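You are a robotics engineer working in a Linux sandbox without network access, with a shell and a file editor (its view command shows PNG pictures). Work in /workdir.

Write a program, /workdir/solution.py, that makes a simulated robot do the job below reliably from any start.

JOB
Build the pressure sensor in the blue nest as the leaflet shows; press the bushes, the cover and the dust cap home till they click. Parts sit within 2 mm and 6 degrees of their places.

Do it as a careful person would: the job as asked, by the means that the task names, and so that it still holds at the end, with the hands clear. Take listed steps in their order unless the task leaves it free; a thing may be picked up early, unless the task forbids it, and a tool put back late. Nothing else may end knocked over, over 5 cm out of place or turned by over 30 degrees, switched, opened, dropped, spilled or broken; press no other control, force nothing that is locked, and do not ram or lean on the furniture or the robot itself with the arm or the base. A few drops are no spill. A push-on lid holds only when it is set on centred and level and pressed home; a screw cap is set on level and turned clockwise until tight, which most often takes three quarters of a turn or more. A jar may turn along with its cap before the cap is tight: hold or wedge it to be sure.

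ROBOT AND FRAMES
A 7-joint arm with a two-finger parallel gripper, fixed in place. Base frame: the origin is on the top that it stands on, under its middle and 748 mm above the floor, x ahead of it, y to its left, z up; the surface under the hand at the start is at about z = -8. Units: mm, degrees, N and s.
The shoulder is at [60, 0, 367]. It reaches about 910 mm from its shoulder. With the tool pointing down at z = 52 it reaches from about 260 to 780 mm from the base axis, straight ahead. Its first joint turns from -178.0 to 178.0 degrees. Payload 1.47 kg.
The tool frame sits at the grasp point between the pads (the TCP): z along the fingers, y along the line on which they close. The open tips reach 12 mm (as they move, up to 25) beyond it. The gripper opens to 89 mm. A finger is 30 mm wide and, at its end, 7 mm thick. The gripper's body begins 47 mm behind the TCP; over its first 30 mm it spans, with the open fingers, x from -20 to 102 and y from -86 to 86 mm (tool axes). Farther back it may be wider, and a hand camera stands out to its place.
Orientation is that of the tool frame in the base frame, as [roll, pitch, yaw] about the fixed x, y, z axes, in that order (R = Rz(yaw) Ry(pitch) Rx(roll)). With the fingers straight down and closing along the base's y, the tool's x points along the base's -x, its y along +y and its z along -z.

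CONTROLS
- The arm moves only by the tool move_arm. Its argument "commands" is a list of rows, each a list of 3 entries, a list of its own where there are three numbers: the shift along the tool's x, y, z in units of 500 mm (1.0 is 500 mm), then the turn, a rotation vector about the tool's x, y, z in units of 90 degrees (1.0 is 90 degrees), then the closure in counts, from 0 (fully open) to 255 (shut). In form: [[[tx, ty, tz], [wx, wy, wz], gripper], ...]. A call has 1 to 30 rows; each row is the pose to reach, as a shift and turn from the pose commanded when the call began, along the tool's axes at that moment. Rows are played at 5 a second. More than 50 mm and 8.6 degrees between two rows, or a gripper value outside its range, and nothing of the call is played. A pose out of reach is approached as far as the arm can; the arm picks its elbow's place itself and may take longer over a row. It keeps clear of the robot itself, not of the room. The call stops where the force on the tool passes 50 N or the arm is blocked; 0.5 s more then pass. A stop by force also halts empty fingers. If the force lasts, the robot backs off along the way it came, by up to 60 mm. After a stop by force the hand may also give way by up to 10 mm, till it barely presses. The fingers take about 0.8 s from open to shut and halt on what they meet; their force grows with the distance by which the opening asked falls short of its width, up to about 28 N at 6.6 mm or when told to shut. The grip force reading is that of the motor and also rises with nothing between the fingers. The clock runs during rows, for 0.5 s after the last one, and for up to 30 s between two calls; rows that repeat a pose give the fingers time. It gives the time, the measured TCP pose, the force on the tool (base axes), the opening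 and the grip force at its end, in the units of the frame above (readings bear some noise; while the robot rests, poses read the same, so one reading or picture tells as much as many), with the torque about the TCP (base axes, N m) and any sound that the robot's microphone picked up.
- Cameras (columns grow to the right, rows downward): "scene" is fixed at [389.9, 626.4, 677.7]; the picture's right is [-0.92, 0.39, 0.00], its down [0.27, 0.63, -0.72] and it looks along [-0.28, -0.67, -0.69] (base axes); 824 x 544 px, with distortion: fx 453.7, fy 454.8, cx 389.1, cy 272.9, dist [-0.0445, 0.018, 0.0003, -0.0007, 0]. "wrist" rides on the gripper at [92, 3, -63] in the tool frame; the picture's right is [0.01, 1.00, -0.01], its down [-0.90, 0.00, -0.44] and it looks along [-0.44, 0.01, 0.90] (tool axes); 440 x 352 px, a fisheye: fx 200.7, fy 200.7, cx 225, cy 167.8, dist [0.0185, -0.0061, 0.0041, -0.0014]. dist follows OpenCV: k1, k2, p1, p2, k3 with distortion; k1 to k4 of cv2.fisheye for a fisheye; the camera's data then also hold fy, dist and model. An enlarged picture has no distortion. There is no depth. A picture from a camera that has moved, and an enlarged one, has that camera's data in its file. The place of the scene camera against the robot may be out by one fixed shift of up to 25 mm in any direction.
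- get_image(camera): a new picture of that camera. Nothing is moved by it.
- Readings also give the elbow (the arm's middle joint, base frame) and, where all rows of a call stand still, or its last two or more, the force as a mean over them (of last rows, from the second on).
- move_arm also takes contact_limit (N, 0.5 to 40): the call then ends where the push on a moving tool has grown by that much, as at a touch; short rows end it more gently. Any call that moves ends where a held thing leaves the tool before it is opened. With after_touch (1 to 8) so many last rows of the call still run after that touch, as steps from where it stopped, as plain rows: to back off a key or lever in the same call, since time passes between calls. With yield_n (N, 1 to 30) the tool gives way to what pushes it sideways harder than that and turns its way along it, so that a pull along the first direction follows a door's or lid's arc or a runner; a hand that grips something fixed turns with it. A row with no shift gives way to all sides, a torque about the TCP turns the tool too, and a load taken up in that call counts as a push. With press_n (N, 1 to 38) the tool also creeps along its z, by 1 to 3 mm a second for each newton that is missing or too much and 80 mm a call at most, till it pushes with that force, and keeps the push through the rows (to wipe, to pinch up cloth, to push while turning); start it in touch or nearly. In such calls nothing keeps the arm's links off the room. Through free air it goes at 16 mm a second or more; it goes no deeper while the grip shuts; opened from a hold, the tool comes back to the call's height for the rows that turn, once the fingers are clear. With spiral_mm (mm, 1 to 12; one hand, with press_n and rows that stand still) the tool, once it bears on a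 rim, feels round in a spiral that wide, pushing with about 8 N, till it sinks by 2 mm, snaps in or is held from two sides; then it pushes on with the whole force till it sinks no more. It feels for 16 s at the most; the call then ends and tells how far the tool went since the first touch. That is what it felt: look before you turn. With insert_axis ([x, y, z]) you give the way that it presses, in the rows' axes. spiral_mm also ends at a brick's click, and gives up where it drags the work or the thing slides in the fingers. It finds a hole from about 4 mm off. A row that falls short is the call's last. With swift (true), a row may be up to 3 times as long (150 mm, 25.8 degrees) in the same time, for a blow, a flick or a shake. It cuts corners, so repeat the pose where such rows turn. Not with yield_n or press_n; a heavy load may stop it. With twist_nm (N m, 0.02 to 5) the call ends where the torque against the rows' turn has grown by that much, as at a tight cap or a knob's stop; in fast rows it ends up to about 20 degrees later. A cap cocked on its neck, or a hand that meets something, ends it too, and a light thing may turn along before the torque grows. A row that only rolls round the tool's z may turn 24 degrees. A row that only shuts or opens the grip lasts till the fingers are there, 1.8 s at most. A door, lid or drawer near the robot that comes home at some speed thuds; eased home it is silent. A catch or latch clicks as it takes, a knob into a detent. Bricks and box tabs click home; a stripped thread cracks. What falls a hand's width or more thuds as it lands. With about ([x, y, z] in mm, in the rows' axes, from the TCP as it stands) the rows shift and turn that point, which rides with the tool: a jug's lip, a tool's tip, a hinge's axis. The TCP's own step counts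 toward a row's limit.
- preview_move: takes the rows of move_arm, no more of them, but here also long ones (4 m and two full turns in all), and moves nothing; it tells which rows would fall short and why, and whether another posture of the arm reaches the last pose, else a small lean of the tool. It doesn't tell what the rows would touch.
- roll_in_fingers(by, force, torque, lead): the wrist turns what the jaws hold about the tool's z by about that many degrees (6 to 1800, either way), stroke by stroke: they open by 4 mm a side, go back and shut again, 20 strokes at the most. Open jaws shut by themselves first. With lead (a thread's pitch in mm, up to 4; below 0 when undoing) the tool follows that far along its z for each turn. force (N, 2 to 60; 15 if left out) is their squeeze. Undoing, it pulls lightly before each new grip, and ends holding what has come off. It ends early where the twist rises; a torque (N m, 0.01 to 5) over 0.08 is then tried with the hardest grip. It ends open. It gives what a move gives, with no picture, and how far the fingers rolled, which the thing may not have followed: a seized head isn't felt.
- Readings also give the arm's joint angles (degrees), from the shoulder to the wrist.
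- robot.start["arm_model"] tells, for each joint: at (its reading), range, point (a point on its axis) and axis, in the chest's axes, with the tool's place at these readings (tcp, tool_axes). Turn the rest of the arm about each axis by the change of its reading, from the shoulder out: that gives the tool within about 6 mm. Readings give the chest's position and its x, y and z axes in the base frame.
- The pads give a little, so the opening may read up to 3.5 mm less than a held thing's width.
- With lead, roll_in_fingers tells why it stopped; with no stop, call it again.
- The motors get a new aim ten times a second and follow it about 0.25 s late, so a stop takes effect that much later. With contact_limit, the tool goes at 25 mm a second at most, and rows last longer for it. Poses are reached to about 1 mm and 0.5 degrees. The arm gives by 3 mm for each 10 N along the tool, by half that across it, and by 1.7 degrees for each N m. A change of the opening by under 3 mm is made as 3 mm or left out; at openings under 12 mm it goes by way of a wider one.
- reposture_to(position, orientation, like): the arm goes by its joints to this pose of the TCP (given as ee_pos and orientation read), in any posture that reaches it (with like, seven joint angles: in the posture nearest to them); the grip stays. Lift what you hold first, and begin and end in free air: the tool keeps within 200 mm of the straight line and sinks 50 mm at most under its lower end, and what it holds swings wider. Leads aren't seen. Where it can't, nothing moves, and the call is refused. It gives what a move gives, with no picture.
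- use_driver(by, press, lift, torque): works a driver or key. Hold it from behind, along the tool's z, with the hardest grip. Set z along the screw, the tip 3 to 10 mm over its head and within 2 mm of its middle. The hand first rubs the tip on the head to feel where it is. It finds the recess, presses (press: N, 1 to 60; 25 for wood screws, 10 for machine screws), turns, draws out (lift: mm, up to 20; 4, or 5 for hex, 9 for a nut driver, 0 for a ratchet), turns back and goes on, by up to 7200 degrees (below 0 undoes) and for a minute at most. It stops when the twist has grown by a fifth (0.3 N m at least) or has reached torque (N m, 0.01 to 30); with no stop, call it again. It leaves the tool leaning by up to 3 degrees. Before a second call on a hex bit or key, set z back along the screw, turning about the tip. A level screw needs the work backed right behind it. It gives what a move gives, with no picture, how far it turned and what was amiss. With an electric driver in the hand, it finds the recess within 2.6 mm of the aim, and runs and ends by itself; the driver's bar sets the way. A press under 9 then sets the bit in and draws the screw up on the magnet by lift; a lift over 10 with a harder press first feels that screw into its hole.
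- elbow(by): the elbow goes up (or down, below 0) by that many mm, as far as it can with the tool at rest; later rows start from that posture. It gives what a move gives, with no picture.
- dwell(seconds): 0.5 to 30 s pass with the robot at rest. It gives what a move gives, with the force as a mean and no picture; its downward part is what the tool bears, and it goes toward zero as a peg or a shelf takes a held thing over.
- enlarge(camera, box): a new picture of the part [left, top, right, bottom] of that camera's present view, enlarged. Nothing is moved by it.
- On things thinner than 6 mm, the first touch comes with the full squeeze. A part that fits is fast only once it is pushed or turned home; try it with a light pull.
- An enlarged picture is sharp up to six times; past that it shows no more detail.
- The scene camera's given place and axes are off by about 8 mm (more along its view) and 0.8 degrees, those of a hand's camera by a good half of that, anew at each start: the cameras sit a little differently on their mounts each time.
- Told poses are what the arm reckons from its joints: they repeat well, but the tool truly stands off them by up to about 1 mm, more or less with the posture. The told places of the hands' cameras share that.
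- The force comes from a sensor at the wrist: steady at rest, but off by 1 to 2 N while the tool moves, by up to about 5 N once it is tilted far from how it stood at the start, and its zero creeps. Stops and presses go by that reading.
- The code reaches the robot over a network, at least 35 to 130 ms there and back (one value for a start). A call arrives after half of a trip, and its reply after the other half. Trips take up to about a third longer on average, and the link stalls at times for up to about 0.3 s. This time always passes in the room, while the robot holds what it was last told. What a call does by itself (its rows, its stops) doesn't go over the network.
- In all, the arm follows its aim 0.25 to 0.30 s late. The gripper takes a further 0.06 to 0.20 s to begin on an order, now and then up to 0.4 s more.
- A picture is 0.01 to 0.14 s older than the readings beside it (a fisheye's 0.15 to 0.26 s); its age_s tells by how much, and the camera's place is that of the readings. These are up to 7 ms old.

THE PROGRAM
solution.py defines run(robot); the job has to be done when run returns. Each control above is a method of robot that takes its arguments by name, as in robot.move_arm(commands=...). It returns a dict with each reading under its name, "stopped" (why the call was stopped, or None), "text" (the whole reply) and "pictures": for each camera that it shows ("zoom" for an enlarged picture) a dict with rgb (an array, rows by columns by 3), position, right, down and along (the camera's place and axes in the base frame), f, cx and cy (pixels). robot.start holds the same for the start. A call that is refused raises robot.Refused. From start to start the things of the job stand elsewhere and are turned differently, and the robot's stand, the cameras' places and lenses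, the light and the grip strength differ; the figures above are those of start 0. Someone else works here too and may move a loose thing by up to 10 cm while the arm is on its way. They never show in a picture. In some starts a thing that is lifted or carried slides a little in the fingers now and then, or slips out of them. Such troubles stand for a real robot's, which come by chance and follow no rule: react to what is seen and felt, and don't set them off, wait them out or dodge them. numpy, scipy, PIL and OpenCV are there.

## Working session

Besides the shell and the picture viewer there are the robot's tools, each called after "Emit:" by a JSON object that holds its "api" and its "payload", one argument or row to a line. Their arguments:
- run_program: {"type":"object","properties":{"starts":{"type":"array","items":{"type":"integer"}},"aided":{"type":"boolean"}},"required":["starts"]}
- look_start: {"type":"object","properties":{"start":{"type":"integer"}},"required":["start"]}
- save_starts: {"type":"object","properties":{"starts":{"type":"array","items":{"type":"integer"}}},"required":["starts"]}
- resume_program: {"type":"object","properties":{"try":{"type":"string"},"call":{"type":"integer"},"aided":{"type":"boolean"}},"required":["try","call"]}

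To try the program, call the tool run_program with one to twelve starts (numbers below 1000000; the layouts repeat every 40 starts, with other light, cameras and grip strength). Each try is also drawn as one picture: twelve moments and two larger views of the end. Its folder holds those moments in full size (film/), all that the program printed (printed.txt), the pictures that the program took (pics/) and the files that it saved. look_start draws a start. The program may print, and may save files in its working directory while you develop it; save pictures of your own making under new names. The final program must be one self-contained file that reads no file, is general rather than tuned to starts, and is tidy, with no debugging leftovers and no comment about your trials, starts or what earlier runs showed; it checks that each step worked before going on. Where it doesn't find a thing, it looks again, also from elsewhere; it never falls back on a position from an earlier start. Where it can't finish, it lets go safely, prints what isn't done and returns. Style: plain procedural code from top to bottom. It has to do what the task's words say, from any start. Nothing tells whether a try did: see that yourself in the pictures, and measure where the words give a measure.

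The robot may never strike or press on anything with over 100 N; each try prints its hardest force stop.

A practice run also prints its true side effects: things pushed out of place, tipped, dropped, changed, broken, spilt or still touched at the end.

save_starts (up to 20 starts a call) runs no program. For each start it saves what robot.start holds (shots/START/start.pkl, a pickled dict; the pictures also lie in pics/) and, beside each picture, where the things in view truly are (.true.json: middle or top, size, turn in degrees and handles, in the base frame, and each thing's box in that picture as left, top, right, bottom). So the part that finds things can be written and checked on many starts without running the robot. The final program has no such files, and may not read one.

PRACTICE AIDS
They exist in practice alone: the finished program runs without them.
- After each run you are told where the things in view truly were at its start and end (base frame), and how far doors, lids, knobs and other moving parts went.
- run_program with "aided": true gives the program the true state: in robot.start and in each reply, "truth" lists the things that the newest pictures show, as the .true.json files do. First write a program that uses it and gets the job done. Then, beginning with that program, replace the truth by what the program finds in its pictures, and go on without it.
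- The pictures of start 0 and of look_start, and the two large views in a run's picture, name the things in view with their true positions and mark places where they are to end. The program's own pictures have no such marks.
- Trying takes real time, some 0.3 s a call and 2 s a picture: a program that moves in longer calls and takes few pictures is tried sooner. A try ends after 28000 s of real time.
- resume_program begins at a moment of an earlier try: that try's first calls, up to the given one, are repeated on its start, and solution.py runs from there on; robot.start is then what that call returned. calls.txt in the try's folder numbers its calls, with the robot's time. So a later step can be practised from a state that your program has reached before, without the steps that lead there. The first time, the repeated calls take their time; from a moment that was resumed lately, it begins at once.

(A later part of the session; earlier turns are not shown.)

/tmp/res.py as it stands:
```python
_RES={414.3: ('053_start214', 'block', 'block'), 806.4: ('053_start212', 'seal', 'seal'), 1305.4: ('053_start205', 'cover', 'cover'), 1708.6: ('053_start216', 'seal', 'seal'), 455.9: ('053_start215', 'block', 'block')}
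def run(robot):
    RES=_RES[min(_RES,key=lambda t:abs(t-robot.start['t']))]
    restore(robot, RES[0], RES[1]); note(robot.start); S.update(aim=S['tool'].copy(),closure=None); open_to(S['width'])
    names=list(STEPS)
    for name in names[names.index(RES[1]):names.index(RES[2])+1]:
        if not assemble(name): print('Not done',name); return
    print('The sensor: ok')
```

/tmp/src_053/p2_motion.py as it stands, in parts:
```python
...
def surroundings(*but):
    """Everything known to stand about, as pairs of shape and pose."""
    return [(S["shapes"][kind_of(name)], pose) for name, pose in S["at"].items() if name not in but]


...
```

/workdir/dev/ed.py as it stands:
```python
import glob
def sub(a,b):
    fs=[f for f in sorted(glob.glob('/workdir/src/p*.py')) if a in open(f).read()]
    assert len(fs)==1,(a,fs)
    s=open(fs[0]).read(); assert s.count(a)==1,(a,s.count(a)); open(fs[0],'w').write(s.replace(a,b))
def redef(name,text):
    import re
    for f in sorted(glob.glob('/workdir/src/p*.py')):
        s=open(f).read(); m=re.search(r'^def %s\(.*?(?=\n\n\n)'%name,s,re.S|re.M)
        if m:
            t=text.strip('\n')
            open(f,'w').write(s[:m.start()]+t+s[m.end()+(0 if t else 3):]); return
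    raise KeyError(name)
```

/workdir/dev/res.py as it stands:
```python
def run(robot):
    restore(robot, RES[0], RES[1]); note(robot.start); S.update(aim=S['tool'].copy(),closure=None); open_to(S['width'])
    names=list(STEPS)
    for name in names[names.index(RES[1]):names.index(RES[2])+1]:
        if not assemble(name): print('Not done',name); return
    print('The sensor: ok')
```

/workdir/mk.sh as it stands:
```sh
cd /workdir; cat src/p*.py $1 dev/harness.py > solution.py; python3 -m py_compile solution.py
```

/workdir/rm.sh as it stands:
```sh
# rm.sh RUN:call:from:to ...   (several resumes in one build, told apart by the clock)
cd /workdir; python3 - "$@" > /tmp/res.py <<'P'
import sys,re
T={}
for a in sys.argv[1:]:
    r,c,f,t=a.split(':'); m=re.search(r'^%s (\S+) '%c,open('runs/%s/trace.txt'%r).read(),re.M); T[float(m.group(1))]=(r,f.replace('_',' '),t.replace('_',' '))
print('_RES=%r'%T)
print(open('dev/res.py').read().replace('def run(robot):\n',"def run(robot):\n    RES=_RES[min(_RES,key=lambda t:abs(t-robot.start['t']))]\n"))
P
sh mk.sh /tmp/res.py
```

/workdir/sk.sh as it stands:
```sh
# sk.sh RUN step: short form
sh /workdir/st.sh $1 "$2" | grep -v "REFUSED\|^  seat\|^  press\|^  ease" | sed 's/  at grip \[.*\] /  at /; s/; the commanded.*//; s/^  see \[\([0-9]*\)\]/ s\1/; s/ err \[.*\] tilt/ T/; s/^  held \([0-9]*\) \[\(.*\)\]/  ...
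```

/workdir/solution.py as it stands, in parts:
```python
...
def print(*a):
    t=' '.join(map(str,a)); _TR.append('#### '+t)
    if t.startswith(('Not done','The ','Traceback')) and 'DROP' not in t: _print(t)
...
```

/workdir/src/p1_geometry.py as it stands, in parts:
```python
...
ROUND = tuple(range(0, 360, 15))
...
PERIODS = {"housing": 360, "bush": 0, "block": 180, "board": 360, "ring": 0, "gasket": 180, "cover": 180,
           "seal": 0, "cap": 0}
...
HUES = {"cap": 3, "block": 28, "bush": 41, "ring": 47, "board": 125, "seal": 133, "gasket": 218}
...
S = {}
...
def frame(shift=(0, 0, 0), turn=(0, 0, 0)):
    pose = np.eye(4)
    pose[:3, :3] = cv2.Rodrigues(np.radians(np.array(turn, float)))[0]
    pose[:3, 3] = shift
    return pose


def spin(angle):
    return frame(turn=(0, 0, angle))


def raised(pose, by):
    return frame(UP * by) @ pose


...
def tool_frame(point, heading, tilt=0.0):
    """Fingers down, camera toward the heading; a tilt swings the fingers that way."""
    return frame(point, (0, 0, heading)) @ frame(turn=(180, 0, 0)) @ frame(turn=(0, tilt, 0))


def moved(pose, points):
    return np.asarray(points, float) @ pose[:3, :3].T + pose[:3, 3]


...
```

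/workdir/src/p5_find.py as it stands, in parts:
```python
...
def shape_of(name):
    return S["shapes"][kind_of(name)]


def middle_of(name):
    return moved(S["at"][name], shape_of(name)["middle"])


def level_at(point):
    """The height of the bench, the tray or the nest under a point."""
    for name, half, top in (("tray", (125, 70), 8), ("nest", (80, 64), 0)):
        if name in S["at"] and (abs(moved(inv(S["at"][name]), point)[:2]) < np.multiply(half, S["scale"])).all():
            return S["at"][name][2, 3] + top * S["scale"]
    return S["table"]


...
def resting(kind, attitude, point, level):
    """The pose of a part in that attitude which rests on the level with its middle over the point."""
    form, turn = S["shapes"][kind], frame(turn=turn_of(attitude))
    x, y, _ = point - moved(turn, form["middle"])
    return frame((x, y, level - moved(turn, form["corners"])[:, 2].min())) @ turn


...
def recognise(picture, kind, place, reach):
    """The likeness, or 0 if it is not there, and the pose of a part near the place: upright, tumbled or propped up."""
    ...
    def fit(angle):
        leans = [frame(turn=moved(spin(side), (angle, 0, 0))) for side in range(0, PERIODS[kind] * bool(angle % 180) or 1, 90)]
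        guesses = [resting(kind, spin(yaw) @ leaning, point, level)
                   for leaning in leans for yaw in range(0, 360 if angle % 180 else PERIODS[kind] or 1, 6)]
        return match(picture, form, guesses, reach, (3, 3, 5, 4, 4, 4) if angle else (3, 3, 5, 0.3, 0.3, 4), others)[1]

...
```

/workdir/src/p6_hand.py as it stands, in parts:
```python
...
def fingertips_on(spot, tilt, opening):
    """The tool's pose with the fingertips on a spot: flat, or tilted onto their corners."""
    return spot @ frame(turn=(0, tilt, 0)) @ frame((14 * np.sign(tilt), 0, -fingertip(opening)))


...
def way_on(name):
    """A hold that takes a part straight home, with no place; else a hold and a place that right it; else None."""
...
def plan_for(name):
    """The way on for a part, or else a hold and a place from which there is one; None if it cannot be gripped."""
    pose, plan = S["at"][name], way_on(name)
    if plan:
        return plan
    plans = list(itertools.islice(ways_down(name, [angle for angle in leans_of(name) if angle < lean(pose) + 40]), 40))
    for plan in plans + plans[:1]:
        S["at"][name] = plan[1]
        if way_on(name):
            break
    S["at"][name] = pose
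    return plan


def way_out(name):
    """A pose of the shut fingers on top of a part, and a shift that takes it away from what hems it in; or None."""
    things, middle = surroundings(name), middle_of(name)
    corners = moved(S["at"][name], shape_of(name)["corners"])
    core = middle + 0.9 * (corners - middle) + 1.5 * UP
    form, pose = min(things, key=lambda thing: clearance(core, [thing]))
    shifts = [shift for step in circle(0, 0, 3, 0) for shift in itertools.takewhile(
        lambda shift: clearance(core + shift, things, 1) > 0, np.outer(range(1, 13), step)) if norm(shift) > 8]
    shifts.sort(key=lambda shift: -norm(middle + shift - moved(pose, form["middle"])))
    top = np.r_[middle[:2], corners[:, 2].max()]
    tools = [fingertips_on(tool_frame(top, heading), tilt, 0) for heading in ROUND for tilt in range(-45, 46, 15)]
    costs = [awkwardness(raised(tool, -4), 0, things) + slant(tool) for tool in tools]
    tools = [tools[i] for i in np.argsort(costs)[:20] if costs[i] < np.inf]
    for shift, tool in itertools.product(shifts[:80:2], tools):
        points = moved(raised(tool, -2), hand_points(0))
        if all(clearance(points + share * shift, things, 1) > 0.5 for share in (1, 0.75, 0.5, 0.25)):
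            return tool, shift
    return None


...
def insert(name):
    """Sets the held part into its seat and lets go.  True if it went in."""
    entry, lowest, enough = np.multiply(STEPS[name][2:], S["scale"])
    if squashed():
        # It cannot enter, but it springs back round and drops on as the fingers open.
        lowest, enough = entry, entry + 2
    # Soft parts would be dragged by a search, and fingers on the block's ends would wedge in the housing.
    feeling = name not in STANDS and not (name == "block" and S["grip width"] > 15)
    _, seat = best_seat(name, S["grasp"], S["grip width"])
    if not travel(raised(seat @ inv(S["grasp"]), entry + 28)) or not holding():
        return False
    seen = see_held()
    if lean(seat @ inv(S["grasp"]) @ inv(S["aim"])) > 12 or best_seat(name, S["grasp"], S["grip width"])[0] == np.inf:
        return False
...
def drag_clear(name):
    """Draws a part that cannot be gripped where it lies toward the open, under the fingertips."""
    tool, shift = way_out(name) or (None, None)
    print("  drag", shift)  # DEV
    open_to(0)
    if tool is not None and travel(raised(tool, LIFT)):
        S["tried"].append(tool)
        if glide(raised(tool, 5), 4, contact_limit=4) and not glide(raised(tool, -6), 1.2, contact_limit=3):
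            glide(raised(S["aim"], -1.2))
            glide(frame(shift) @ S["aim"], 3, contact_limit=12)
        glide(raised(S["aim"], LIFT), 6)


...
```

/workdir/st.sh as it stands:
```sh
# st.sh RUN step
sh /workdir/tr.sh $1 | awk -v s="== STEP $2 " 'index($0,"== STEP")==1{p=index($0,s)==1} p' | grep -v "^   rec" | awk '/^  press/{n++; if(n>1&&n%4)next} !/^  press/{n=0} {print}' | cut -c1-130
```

View /workdir/view/s.png

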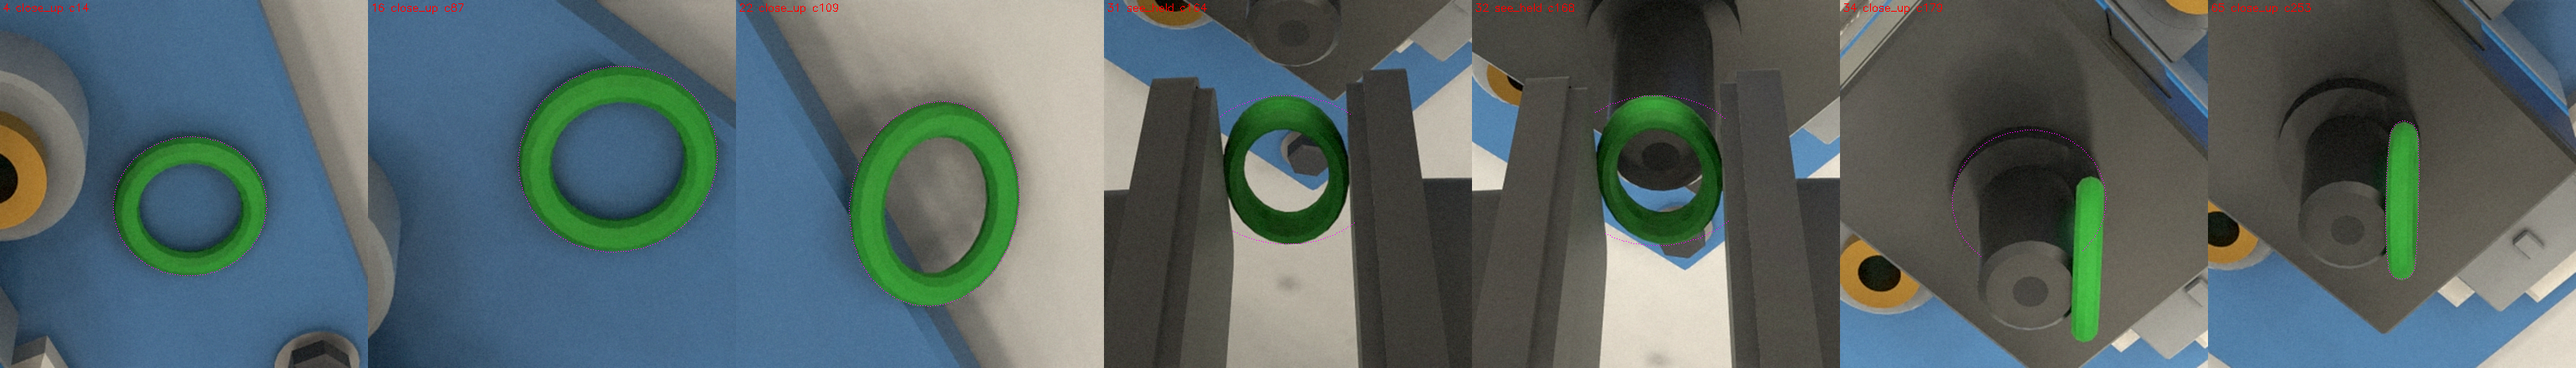

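```bash
cd /workdir && cat > /tmp/e6.py <<'E'
exec(open('/workdir/dev/ed.py').read())
sub('''    pose, plan = S["at"][name], way_on(name)
''','''    # A fit that sinks a little into what the part lies on would leave no room for the fingertips.
    sunk = level_at(middle_of(name)) + 0.3 - corners_of(name)[:, 2].min()
    pose = S["at"][name] = raised(S["at"][name], sunk * (0 < sunk < 3))
    plan = way_on(name)
''')
sub('''def level_at(point):''','''def corners_of(name):
    return moved(S["at"][name], shape_of(name)["corners"])


def level_at(point):''')
sub('''    things, middle = surroundings(name), middle_of(name)
    corners = moved(S["at"][name], shape_of(name)["corners"])
''','''    things, middle, corners = surroundings(name), middle_of(name), corners_of(name)
''')
sub('''    tools = [fingertips_on(tool_frame(top, heading), tilt, 0) for heading in ROUND for tilt in range(-45, 46, 15)]
''','''    tools = [fingertips_on(tool_frame(top, heading), tilt, 0) for heading in ROUND for tilt in (20, -20, 40, -40)]
''')
sub('''3, contact_limit=12)''','''3, contact_limit=15)''')
sub('''lowest, enough = entry, entry + 2''','''lowest, enough = entry + 1, entry + 3''')
E
python3 /tmp/e6.py; grep -A8 "drag" runs/054_start214/trace.txt | sed 's/ j\[[^]]*\]//' | cut -c1-130; sh rm.sh 053_start212:498:seal:seal 053_start205:657:cover:cover 053_start216:803:seal:seal 053_start215:271:block:block
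```

```text
####   drag [ 33.35944216 -13.81793338   0.        ]
15 467.3 mov [444.9, 185.2, 117.5] [-179.8, 15.0, 56.8] F[0.5, -0.3, -0.3] w0.0 g22.1   
16 469.0 rep [467.5, 209.5, 88.8] [179.9, -14.9, 30.1] F[-0.9, 0.7, 0.4] w0.0 g22.4   
17 472.2 mov [468.4, 209.1, 41.6] [179.9, -14.9, 30.1] F[-0.7, 0.6, 0.1] w0.0 g22.9 {'contact_limit': 4}  
18 474.2 mov [468.4, 209.0, 35.9] [179.9, -14.9, 30.1] F[-0.4, 0.3, 0.5] w0.0 g22.5 {'contact_limit': 3} stopped in row 7: the for
19 475.2 mov [468.6, 209.1, 35.9] [179.9, -14.9, 30.1] F[-0.6, 0.1, 2.7] w0.0 g21.7   
20 478.6 mov [501.1, 195.4, 36.2] [179.9, -14.8, 30.1] F[-1.4, 0.7, 3.2] w0.0 g21.8 {'contact_limit': 12}  
21 481.1 mov [502.0, 195.2, 87.0] [179.9, -14.9, 30.1] F[-0.8, 0.1, 0.1] w0.0 g22.0   
22 483.1 rep [461.6, 210.7, 324.0] [179.8, -0.1, 27.3] F[0.1, 0.1, -0.1] w0.0 g22.7   
```

Emit:
{"api": "resume_program", "payload": {
  "try": "runs/053_start205",
  "call": 657,
  "aided": true
}}

```text
start 205: the program ran to its end; ended at 1582 s after 122 calls; force stops 0; side effects: none; picture: runs/056_start205/film.png
truly, at the start (base frame, mm): open housing middle [357.0, 8.0, 7.0], turned -169.0 degrees; contact block middle [446.0, -483.0, 3.0], turned 62.0 degrees; circuit board middle [319.0, -388.0, 2.0], turned -36.0 degrees; gel ring middle [502.0, -400.0, 13.0], turned -62.0 degrees; cover gasket middle [597.0, -432.0, 11.0], turned 129.0 degrees; stem seal middle [526.0, -443.0, 11.0], turned -81.0 degrees; stem cover middle [251.0, 87.0, 17.0], turned 127.0 degrees; flanged bush middle [769.0, -275.0, 3.0], turned -114.0 degrees; flanged bush middle [275.0, -283.0, 3.0], turned -158.0 degrees; dust cap middle [551.0, -384.0, 10.0], turned 144.0 degrees; leaflet middle [578.0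, 113.0, 127.0], turned -47.0 degrees; kitting board middle [538.0, -378.0, 3.0], turned -62.0 degrees
truly, at the end (base frame, mm): 
The sensor: ok
real 372 cpu 110
```

Emit:
{"api": "resume_program", "payload": {
  "try": "runs/053_start216",
  "call": 803,
  "aided": true
}}

```text
start 216: the program ran to its end; ended at 2810 s after 366 calls; force stops 0; side effects: none; picture: runs/057_start216/film.png
truly, at the start (base frame, mm): open housing middle [314.0, 78.0, 5.0], turned 75.0 degrees; contact block middle [395.0, 339.0, 2.0], turned 175.0 degrees; circuit board middle [599.0, 112.0, 8.0], turned -78.0 degrees; gel ring middle [617.0, 70.0, 12.0], turned -13.0 degrees; cover gasket middle [712.0, 123.0, 10.0], turned 162.0 degrees; stem seal middle [667.0, 58.0, 10.0], turned 163.0 degrees; stem cover middle [245.0, 351.0, 16.0], turned 17.0 degrees; flanged bush middle [588.0, 266.0, 1.0], turned -19.0 degrees; flanged bush middle [400.0, 384.0, 1.0], turned 83.0 degrees; dust cap middle [728.0, 263.0, 1.0], turned 3.0 degrees; leaflet middle [316.0, 549.0, 125.0], turned -1.0 degrees
truly, at the end (base frame, mm): open housing middle [350.0, 224.0, 18.0], turned -7.0 degrees; contact block middle [352.0, 337.0, -2.0], turned -22.0 degrees; circuit board middle [465.0, 215.0, 1.0], turned 33.0 degrees; gel ring middle [485.0, 150.0, -3.0], turned 52.0 degrees; cover gasket middle [352.0, 238.0, 24.0], turned 174.0 degrees; stem seal middle [357.0, 233.0, 27.0], turned -70.0 degrees; stem cover middle [265.0, 357.0, 11.0], turned -154.0 degrees; flanged bush middle [311.0, 243.0, 16.0], turned 114.0 degrees; flanged bush middle [393.0, 233.0, 15.0], turned 30.0 degrees; dust cap middle [728.0, 263.0, 1.0], turned 3.0 degrees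; leaflet middle [316.0, 549.0, 125.0], turned -1.0 degrees; kitting board middle [624.0, 113.0, 2.0], turned -13.0 degrees
Not done seal
real 1444 cpu 703
```

Emit:
{"api": "resume_program", "payload": {
  "try": "runs/053_start215",
  "call": 271,
  "aided": true
}}

```text
start 215: the program ran to its end; ended at 688 s after 113 calls; force stops 0; side effects: none; picture: runs/058_start215/film.png
truly, at the start (base frame, mm): open housing middle [330.0, -149.0, 3.0], turned -84.0 degrees; contact block middle [127.0, -256.0, 0.0], turned -109.0 degrees; circuit board middle [433.0, -294.0, -2.0], turned 94.0 degrees; gel ring middle [218.0, -622.0, 9.0], turned -61.0 degrees; cover gasket middle [314.0, -651.0, 7.0], turned 125.0 degrees; stem cover middle [217.0, 43.0, 13.0], turned 8.0 degrees; flanged bush middle [163.0, -285.0, -1.0], turned 93.0 degrees; flanged bush middle [158.0, -412.0, -1.0], turned 152.0 degrees; dust cap middle [197.0, -515.0, 6.0], turned 160.0 degrees; kitting board middle [252.0, -602.0, 0.0], turned -61.0 degrees
truly, at the end (base frame, mm): open housing middle [264.0, -303.0, 14.0], turned -85.0 degrees; contact block middle [259.0, -304.0, 24.0], turned -85.0 degrees; circuit board middle [433.0, -294.0, -2.0], turned 94.0 degrees; cover gasket middle [314.0, -651.0, 7.0], turned 125.0 degrees; stem cover middle [217.0, 43.0, 13.0], turned 8.0 degrees; flanged bush middle [273.0, -264.0, 12.0], turned 22.0 degrees; flanged bush middle [280.0, -339.0, 12.0], turned 147.0 degrees; dust cap middle [197.0, -515.0, 6.0], turned 160.0 degrees; leaflet middle [601.0, -293.0, 124.0], turned -95.0 degrees; kitting board middle [252.0, -602.0, 0.0], turned -61.0 degrees
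The sensor: ok
real 278 cpu 113
```

```bash
cd /workdir && sh sk.sh 056_start205 cover | cut -c1-400; sh sk.sh 057_start216 seal | cut -c1-400; sh sk.sh 058_start215 block | cut -c1-400
```

```text
== STEP cover call 1; s0 0.0 lean 0.2 ; s1 0.0 lean 0.2 ; s5 0.88 lean 129.1 ; s6 0.79 lean 149.5 
M [ 50.8 9.2 149.6] t 1362.2; s7 0.86 lean 151.7 ; at -0.06 slant 32; grip 63.3 63.6; h8 [ 0.81 0.39 1.04 -1.27 1.93 0.11] 0.49; s10 0.97 lean 125.0 ; s11 0.96 lean 123.8 
M [139.3 -0.2 124.9] t 1448.2; s12 0.74 lean 123.4 ; at -0.25 slant 33; grip 63.3 63.3; h13 [-0.05 0.3 -0.02 -0.11 -0.53 -0.13] 0.8; s15 0.91 lean 0.1 ; s16 0.88 lean 0.0 
M [176.3 -31.4 28.3] t 1517.0; s17 0.89 lean 0.0 ; at 0.56 slant 0; grip 14.8 14.4; h18 [-0.42 0.48 -0.18 0.08 0.42 -0.05] 0.73; h19 [ 0.04 -0.18 0. 0.05 0.01 0.05] 0.73; down (0, 0) [ 0.62 -0.06 -1.41] [ 0. -0.2 0.2] [0.7, 0.0, 1.3]; s21 0.87 lean 0.5 
M [0.5 1.3 0.5] t 1554.2; ! 115 [362.8, -153.9, 95.7] None snap; s23 0.85 lean 0.0 
M [0.3 0. 0.1] t 1579.9;The sensor: ok;
== STEP seal call 1; s0 0.44 lean 0.0 T 0; s1 1.0 lean 0.0 T 0; s3 0.8 lean 0.0 T 0; s4 1.0 lean 0.0 T 0
M [134.1 -56.4 0. ] t 1729.0; s5 0.98 lean 0.0 T 0; at 9.05 slant 0; s7 1.0 lean 0.0 T 0; s8 1.0 lean 0.0 T 0
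M [133.8 -56.2 0. ] t 1756.2; s9 1.0 lean 0.0 T 0; at 8.98 slant 0; s11 1.0 lean 0.0 T 0; s12 1.0 lean 0.0 T 0
M [133.5 -56.3 0. ] t 1781.9; s13 1.0 lean 0.0 T 0; at 0.98 slant 0; grip 24.7 17.9; h14 [ 0.08 0.92 0.02 -0.34 0.01 -1.51] 0.76; h15 [-0.34 0.27 0.05 -0.46 -0.01 -2.03] 0.79; down (0, 0) [ 0.01 0.13 -25.12] [-0.3 -0.1 -0.2] [0.5, 0.4, -0.4]; s17 0.58 lean 20.9 T 0
M [16.2 10.5 20.9] t 1821.2; s18 0.65 lean 23.0 T 0; at -0.22 slant 23; grip 24.7 16.8; s20 0.56 lean 17.3 T 0
M [22.5 16.2 17.3] t 1863.0; s21 0.55 lean 154.2 T 0; s23 0.59 lean 19.3 T 0
M [26. 23. 19.3] t 1891.7; s24 0.46 lean 19.3 T 0; s26 0.62 lean 17.0 T 0
M [26. 20.1 17. ] t 1921.0; s27 0.16 lean 17.0 T 0; s29 0.58 lean 16.3 T 0
M [25.6 18.3 16.3] t 1952.4; s30 0.6 lean 20.7 T 0; at -0.2 slant 21; grip 24.7 16.8; s32 0.57 lean 17.2 T 0
M [22.5 14.8 17.2] t 1992.4; s33 0.35 lean 17.2 T 0; s35 0.59 lean 17.4 T 0
M [25.2 17.7 17.4] t 2026.3; s36 0.55 lean 14.8 T 0; at 0.24 slant 15; grip 24.7 16.8; s38 0.56 lean 20.3 T 0
M [20.8 11.7 20.4] t 2066.9; s39 0.83 lean 20.3 T 0; s41 0.55 lean 15.0 T 0
M [20.5 10.4 15. ] t 2099.3; s42 0.55 lean 15.0 T 0; s44 0.6 lean 15.8 T 0
M [23.1 13.9 15.8] t 2131.6; s45 0.58 lean 20.4 T 0; at 0.02 slant 20; grip 24.7 16.8; s47 0.59 lean 20.1 T 0
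M [20.3 11.7 20.2] t 2172.2; s48 0.64 lean 21.7 T 0; at 0.04 slant 22; grip 24.7 16.8; s50 0.73 lean 10.7 T 0
M [10.6 -4.9 10.7] t 2212.8; drag None; s52 0.56 lean 15.4 T 0
M [21.1 11.1 15.4] t 2244.1; s53 0.34 lean 15.4 T 0; s55 0.59 lean 17.0 T 0
M [24.4 16.4 17. ] t 2277.7; s56 0.61 lean 17.3 T 0; at 0.43 slant 6; grip 24.7 16.8; s58 0.59 lean 14.5 T 0
M [20.9 9.3 14.5] t 2323.3; s59 0.55 lean 21.3 T 0; at 0.1 slant 21; grip 24.7 16.8; s61 0.6 lean 17.1 T 0
M [21.9 13.7 17.2] t 2362.5; s62 0.49 lean 17.1 T 0; s64 0.57 lean 17.8 T 0
M [24.8 17.8 17.8] t 2396.9; s65 0.67 lean 17.8 T 0; s67 0.62 lean 16.3 T 0
M [25.3 18.2 16.3] t 2434.4; s68 0.33 lean 16.3 T 0; s70 0.63 lean 16.5 T 0
M [25.4 18.2 16.5] t 2472.0; s71 0.27 lean 16.5 T 0; s73 0.62 lean 16.7 T 0
M [25.6 18.4 16.7] t 2509.5; s74 0.54 lean 16.7 T 0; at 0.52 slant 9; grip 24.7 16.8; s76 0.6 lean 16.3 T 0
M [27. 18.1 16.3] t 2553.4; s77 0.34 lean 16.3 T 0; s79 0.62 lean 16.5 T 0
M [25.7 17.9 16.5] t 2586.7; s80 0.2 lean 16.5 T 0; s82 0.6 lean 17.0 T 0
M [25.5 18.6 17. ] t 2625.0; s83 0.16 lean 17.0 T 0; s85 0.63 lean 16.5 T 0
M [25.4 17.9 16.6] t 2661.8; s86 0.42 lean 16.5 T 0; s88 0.6 lean 16.4 T 0
M [25.5 18. 16.4] t 2696.7; s89 0.49 lean 16.4 T 0; s91 0.61 lean 17.2 T 0
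M [25.5 18.1 17.2] t 2735.5; s92 0.0 lean 17.2 T 0; s94 0.59 lean 16.3 T 0
M [25.5 17.9 16.3] t 2772.9; s95 0.35 lean 16.3 T 0;Not done seal;
== STEP block call 1; s0 0.0 lean 0.1 ; s1 0.0 lean 0.1 ; s3 1.0 lean 179.8 ; s4 0.99 lean 179.9 
M [ 49.1 5.5 179.9] t 497.2; s5 0.96 lean 179.8 ; at 0.56 slant 40; grip 9.4 9.4; h6 [-0.08 0.9 4.01 0.02 9.3 -0.21] 0.57; s8 0.85 lean 90.6 T 90; s9 0.95 lean 90.1 T 90
M [117.5 -11.7 90.6] t 584.3; s10 0.95 lean 90.1 T 90; at 0.27 slant 30; grip 9.4 9.4; h11 [-0.41 1.04 -0.13 -0.08 0.03 -0.34] 0.78; s13 0.94 lean 0.1 T 0; s14 0.96 lean 0.0 T 0
M [117.9 -23.2 79.4] t 646.1; s15 0.87 lean 0.0 T 0; at 0.42 slant 0; grip 22.5 22.2; h16 [ 0.1 0.76 -0.35 0.17 0.16 -0.02] 0.8; h17 [ 0.27 0.17 -0.28 -0.07 -0.1 0. ] 0.79; down (0, 0) [ 0.13 -0.27 -2.75] [-0.1 -0.1 0.2] [0.2, -0.2, 0.4]; s19 0.93 lean 0.1 T 0
M [0.5 0.4 0.1] t 685.9;The sensor: ok;
```

```bash
cd /workdir && sh mk.sh && (python3 dev/d4.py 0 20 > /tmp/d4a.txt 2>&1 & python3 dev/d4.py 20 40 > /tmp/d4b.txt 2>&1; wait); cut -c1-170 /tmp/d4a.txt /tmp/d4b.txt
```

```text
Still running in the background as job /tmp/bash_jobs.1000/beef31c16e0f (pid 14082).
```

```bash
cat /tmp/bash_jobs.1000/beef31c16e0f/stdout /tmp/bash_jobs.1000/beef31c16e0f/stderr | cut -c1-150
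```

```text
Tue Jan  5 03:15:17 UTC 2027
0  | bush 2 tilted 10
1 
2  | board (8s) tilted 20
3  | bush 2 (10s) tilted 10
4 
5  | bush 1 (11s) tilted 20 | cover tilted 10
6  | housing tilted 10 | bush 2 tilted 10
7  | cap (44s) (w20 40>32 c5 f0 L8)
8  | block (8s) (w10 20>20 c3 f0 L0) | gasket tilted 10
9 
10 
11  | cover (9s) tilted 20
12  | bush 1 tilted 10 | cap (15s) tilted 20
13  | block tilted 20
14  | bush 2 (10s) tilted 20 | cap tilted 10
15  | cover (16s) tilted 20
16  | cap tilted 10
17  | bush 1 tilted 10 | bush 2 tilted 20 | block tilted 20
18  | board tilted 10
19  | housing tilted 10 | bush 1 tilted 10
20  | housing tilted 20 | ring tilted 20 | seal (14s) tilted 10 | cap (29s) (w20 30>22 c5 f0 L8)
21  | gasket tilted 20 | cover (18s) tilted 10
22 
23  | cap (8s) tilted 10
24 
25  | bush 2 tilted 20 | board tilted 10 | cap (27s) (w20 30>22 c30 f0 L8)
26  | bush 1 (22s) (w16 30>30 c9 f0 L0) | seal (18s) tilted 10
27  | bush 1 tilted 20
28  | cover (10s) tilted 10
29  | bush 1 tilted 20
30 
31  | bush 2 tilted 10
32  | housing tilted 10 | gasket tilted 20 | seal (9s) tilted 10
33  | housing tilted 10
34  | cover (12s) tilted 20 | cap (14s) tilted 20
35  | board (27s) (w12 30>17 c3 f0 L13)
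36  | gasket tilted 20 | cap (37s) (w20 30>22 c4 f0 L8)
37  | housing tilted 20 | cover (10s) tilted 20
38 
39 
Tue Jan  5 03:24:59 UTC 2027
```

```bash
cd /workdir && cat > fin.sh <<'E'
cd /workdir; cat src/p*.py | grep -v '# DEV$' > solution.py; python3 -m py_compile solution.py
E
sh fin.sh; awk 'length>120{print FILENAME": "FNR": "length": "$0}' solution.py; grep -n "DEV" solution.py; python3 -m pyflakes solution.py 2>&1 | head; python3 - <<'E'
import ast,re
s=open('/workdir/solution.py').read(); t=ast.parse(s)
for n in t.body:
    names=[n.name] if isinstance(n,ast.FunctionDef) else [x.id for x in getattr(n,'targets',[]) if isinstance(x,ast.Name)]
    for a in names:
        if len(re.findall(r'\b%s\b'%a,s))<2: print('unused',a)
    if isinstance(n,ast.FunctionDef):
        st={x.id for x in ast.walk(n) if isinstance(x,ast.Name) and isinstance(x.ctx,ast.Store)}; ld={x.id for x in ast.walk(n) if isinstance(x,ast.Name) and isinstance(x.ctx,ast.Load)}
        if st-ld-{'_'}: print(n.name,st-ld)
print(len(s.splitlines()), re.findall(r'\n{4,}',s))
E
```

```text
solution.py: 320: 127:             gone[near] = np.where(slope < -1e-9, cut, 0).max(1, initial=0) < np.where(slope >= -1e-9, cut, 1).min(1, initial=1)
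solution.py: 916: 127:         leans = [frame(turn=moved(spin(side), (angle, 0, 0))) for side in range(0, PERIODS[kind] * bool(angle % 180) or 1, 90)]
solution.py: 940: 125:     probes = pixels + (np.multiply.outer((-3, 3), normals) if kind in HUES else np.multiply.outer((0.15, 0.4, 0.65), inward))
solution.py: 952: 121:     share, pose, kind = max((recognise(picture, kind, place, reach) + (kind,) for kind in kinds), key=lambda fit: fit[0])
python3.13: No module named pyflakes
1636 []
```

```bash
cd /workdir && cat > /tmp/e7.py <<'E'
exec(open('/workdir/dev/ed.py').read())
sub('''            gone[near] = np.where(slope < -1e-9, cut, 0).max(1, initial=0) < np.where(slope >= -1e-9, cut, 1).min(1, initial=1)
''','''            inward = slope < -1e-9
            gone[near] = np.where(inward, cut, 0).max(1, initial=0) < np.where(inward, 1, cut).min(1, initial=1)
''')
sub('''        leans = [frame(turn=moved(spin(side), (angle, 0, 0))) for side in range(0, PERIODS[kind] * bool(angle % 180) or 1, 90)]
        guesses = [resting(kind, spin(yaw) @ leaning, point, level)
                   for leaning in leans for yaw in range(0, 360 if angle % 180 else PERIODS[kind] or 1, 6)]
''','''        period = PERIODS[kind] or 1
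        sides, yaws = (range(0, period, 90), range(0, 360, 6)) if angle % 180 else ([0], range(0, period, 6))
        guesses = [resting(kind, spin(yaw) @ frame(turn=moved(spin(side), (angle, 0, 0))), point, level)
                   for side in sides for yaw in yaws]
''')
sub('''    probes = pixels + (np.multiply.outer((-3, 3), normals) if kind in HUES else np.multiply.outer((0.15, 0.4, 0.65), inward))
''','''    steps, ways = ((-3, 3), normals) if kind in HUES else ((0.15, 0.4, 0.65), inward)
    probes = pixels + np.multiply.outer(steps, ways)
''')
sub('''    share, pose, kind = max((recognise(picture, kind, place, reach) + (kind,) for kind in kinds), key=lambda fit: fit[0])
''','''    fits = [recognise(picture, kind, place, reach) + (kind,) for kind in kinds]
    share, pose, kind = max(fits, key=lambda fit: fit[0])
''')
E
python3 /tmp/e7.py; sh mk.sh; rm -rf /tmp/src_059; cp -r src /tmp/src_059; df -h /workdir | tail -1
```

```text
/dev/vda        252G   13G   69G  16% /
```

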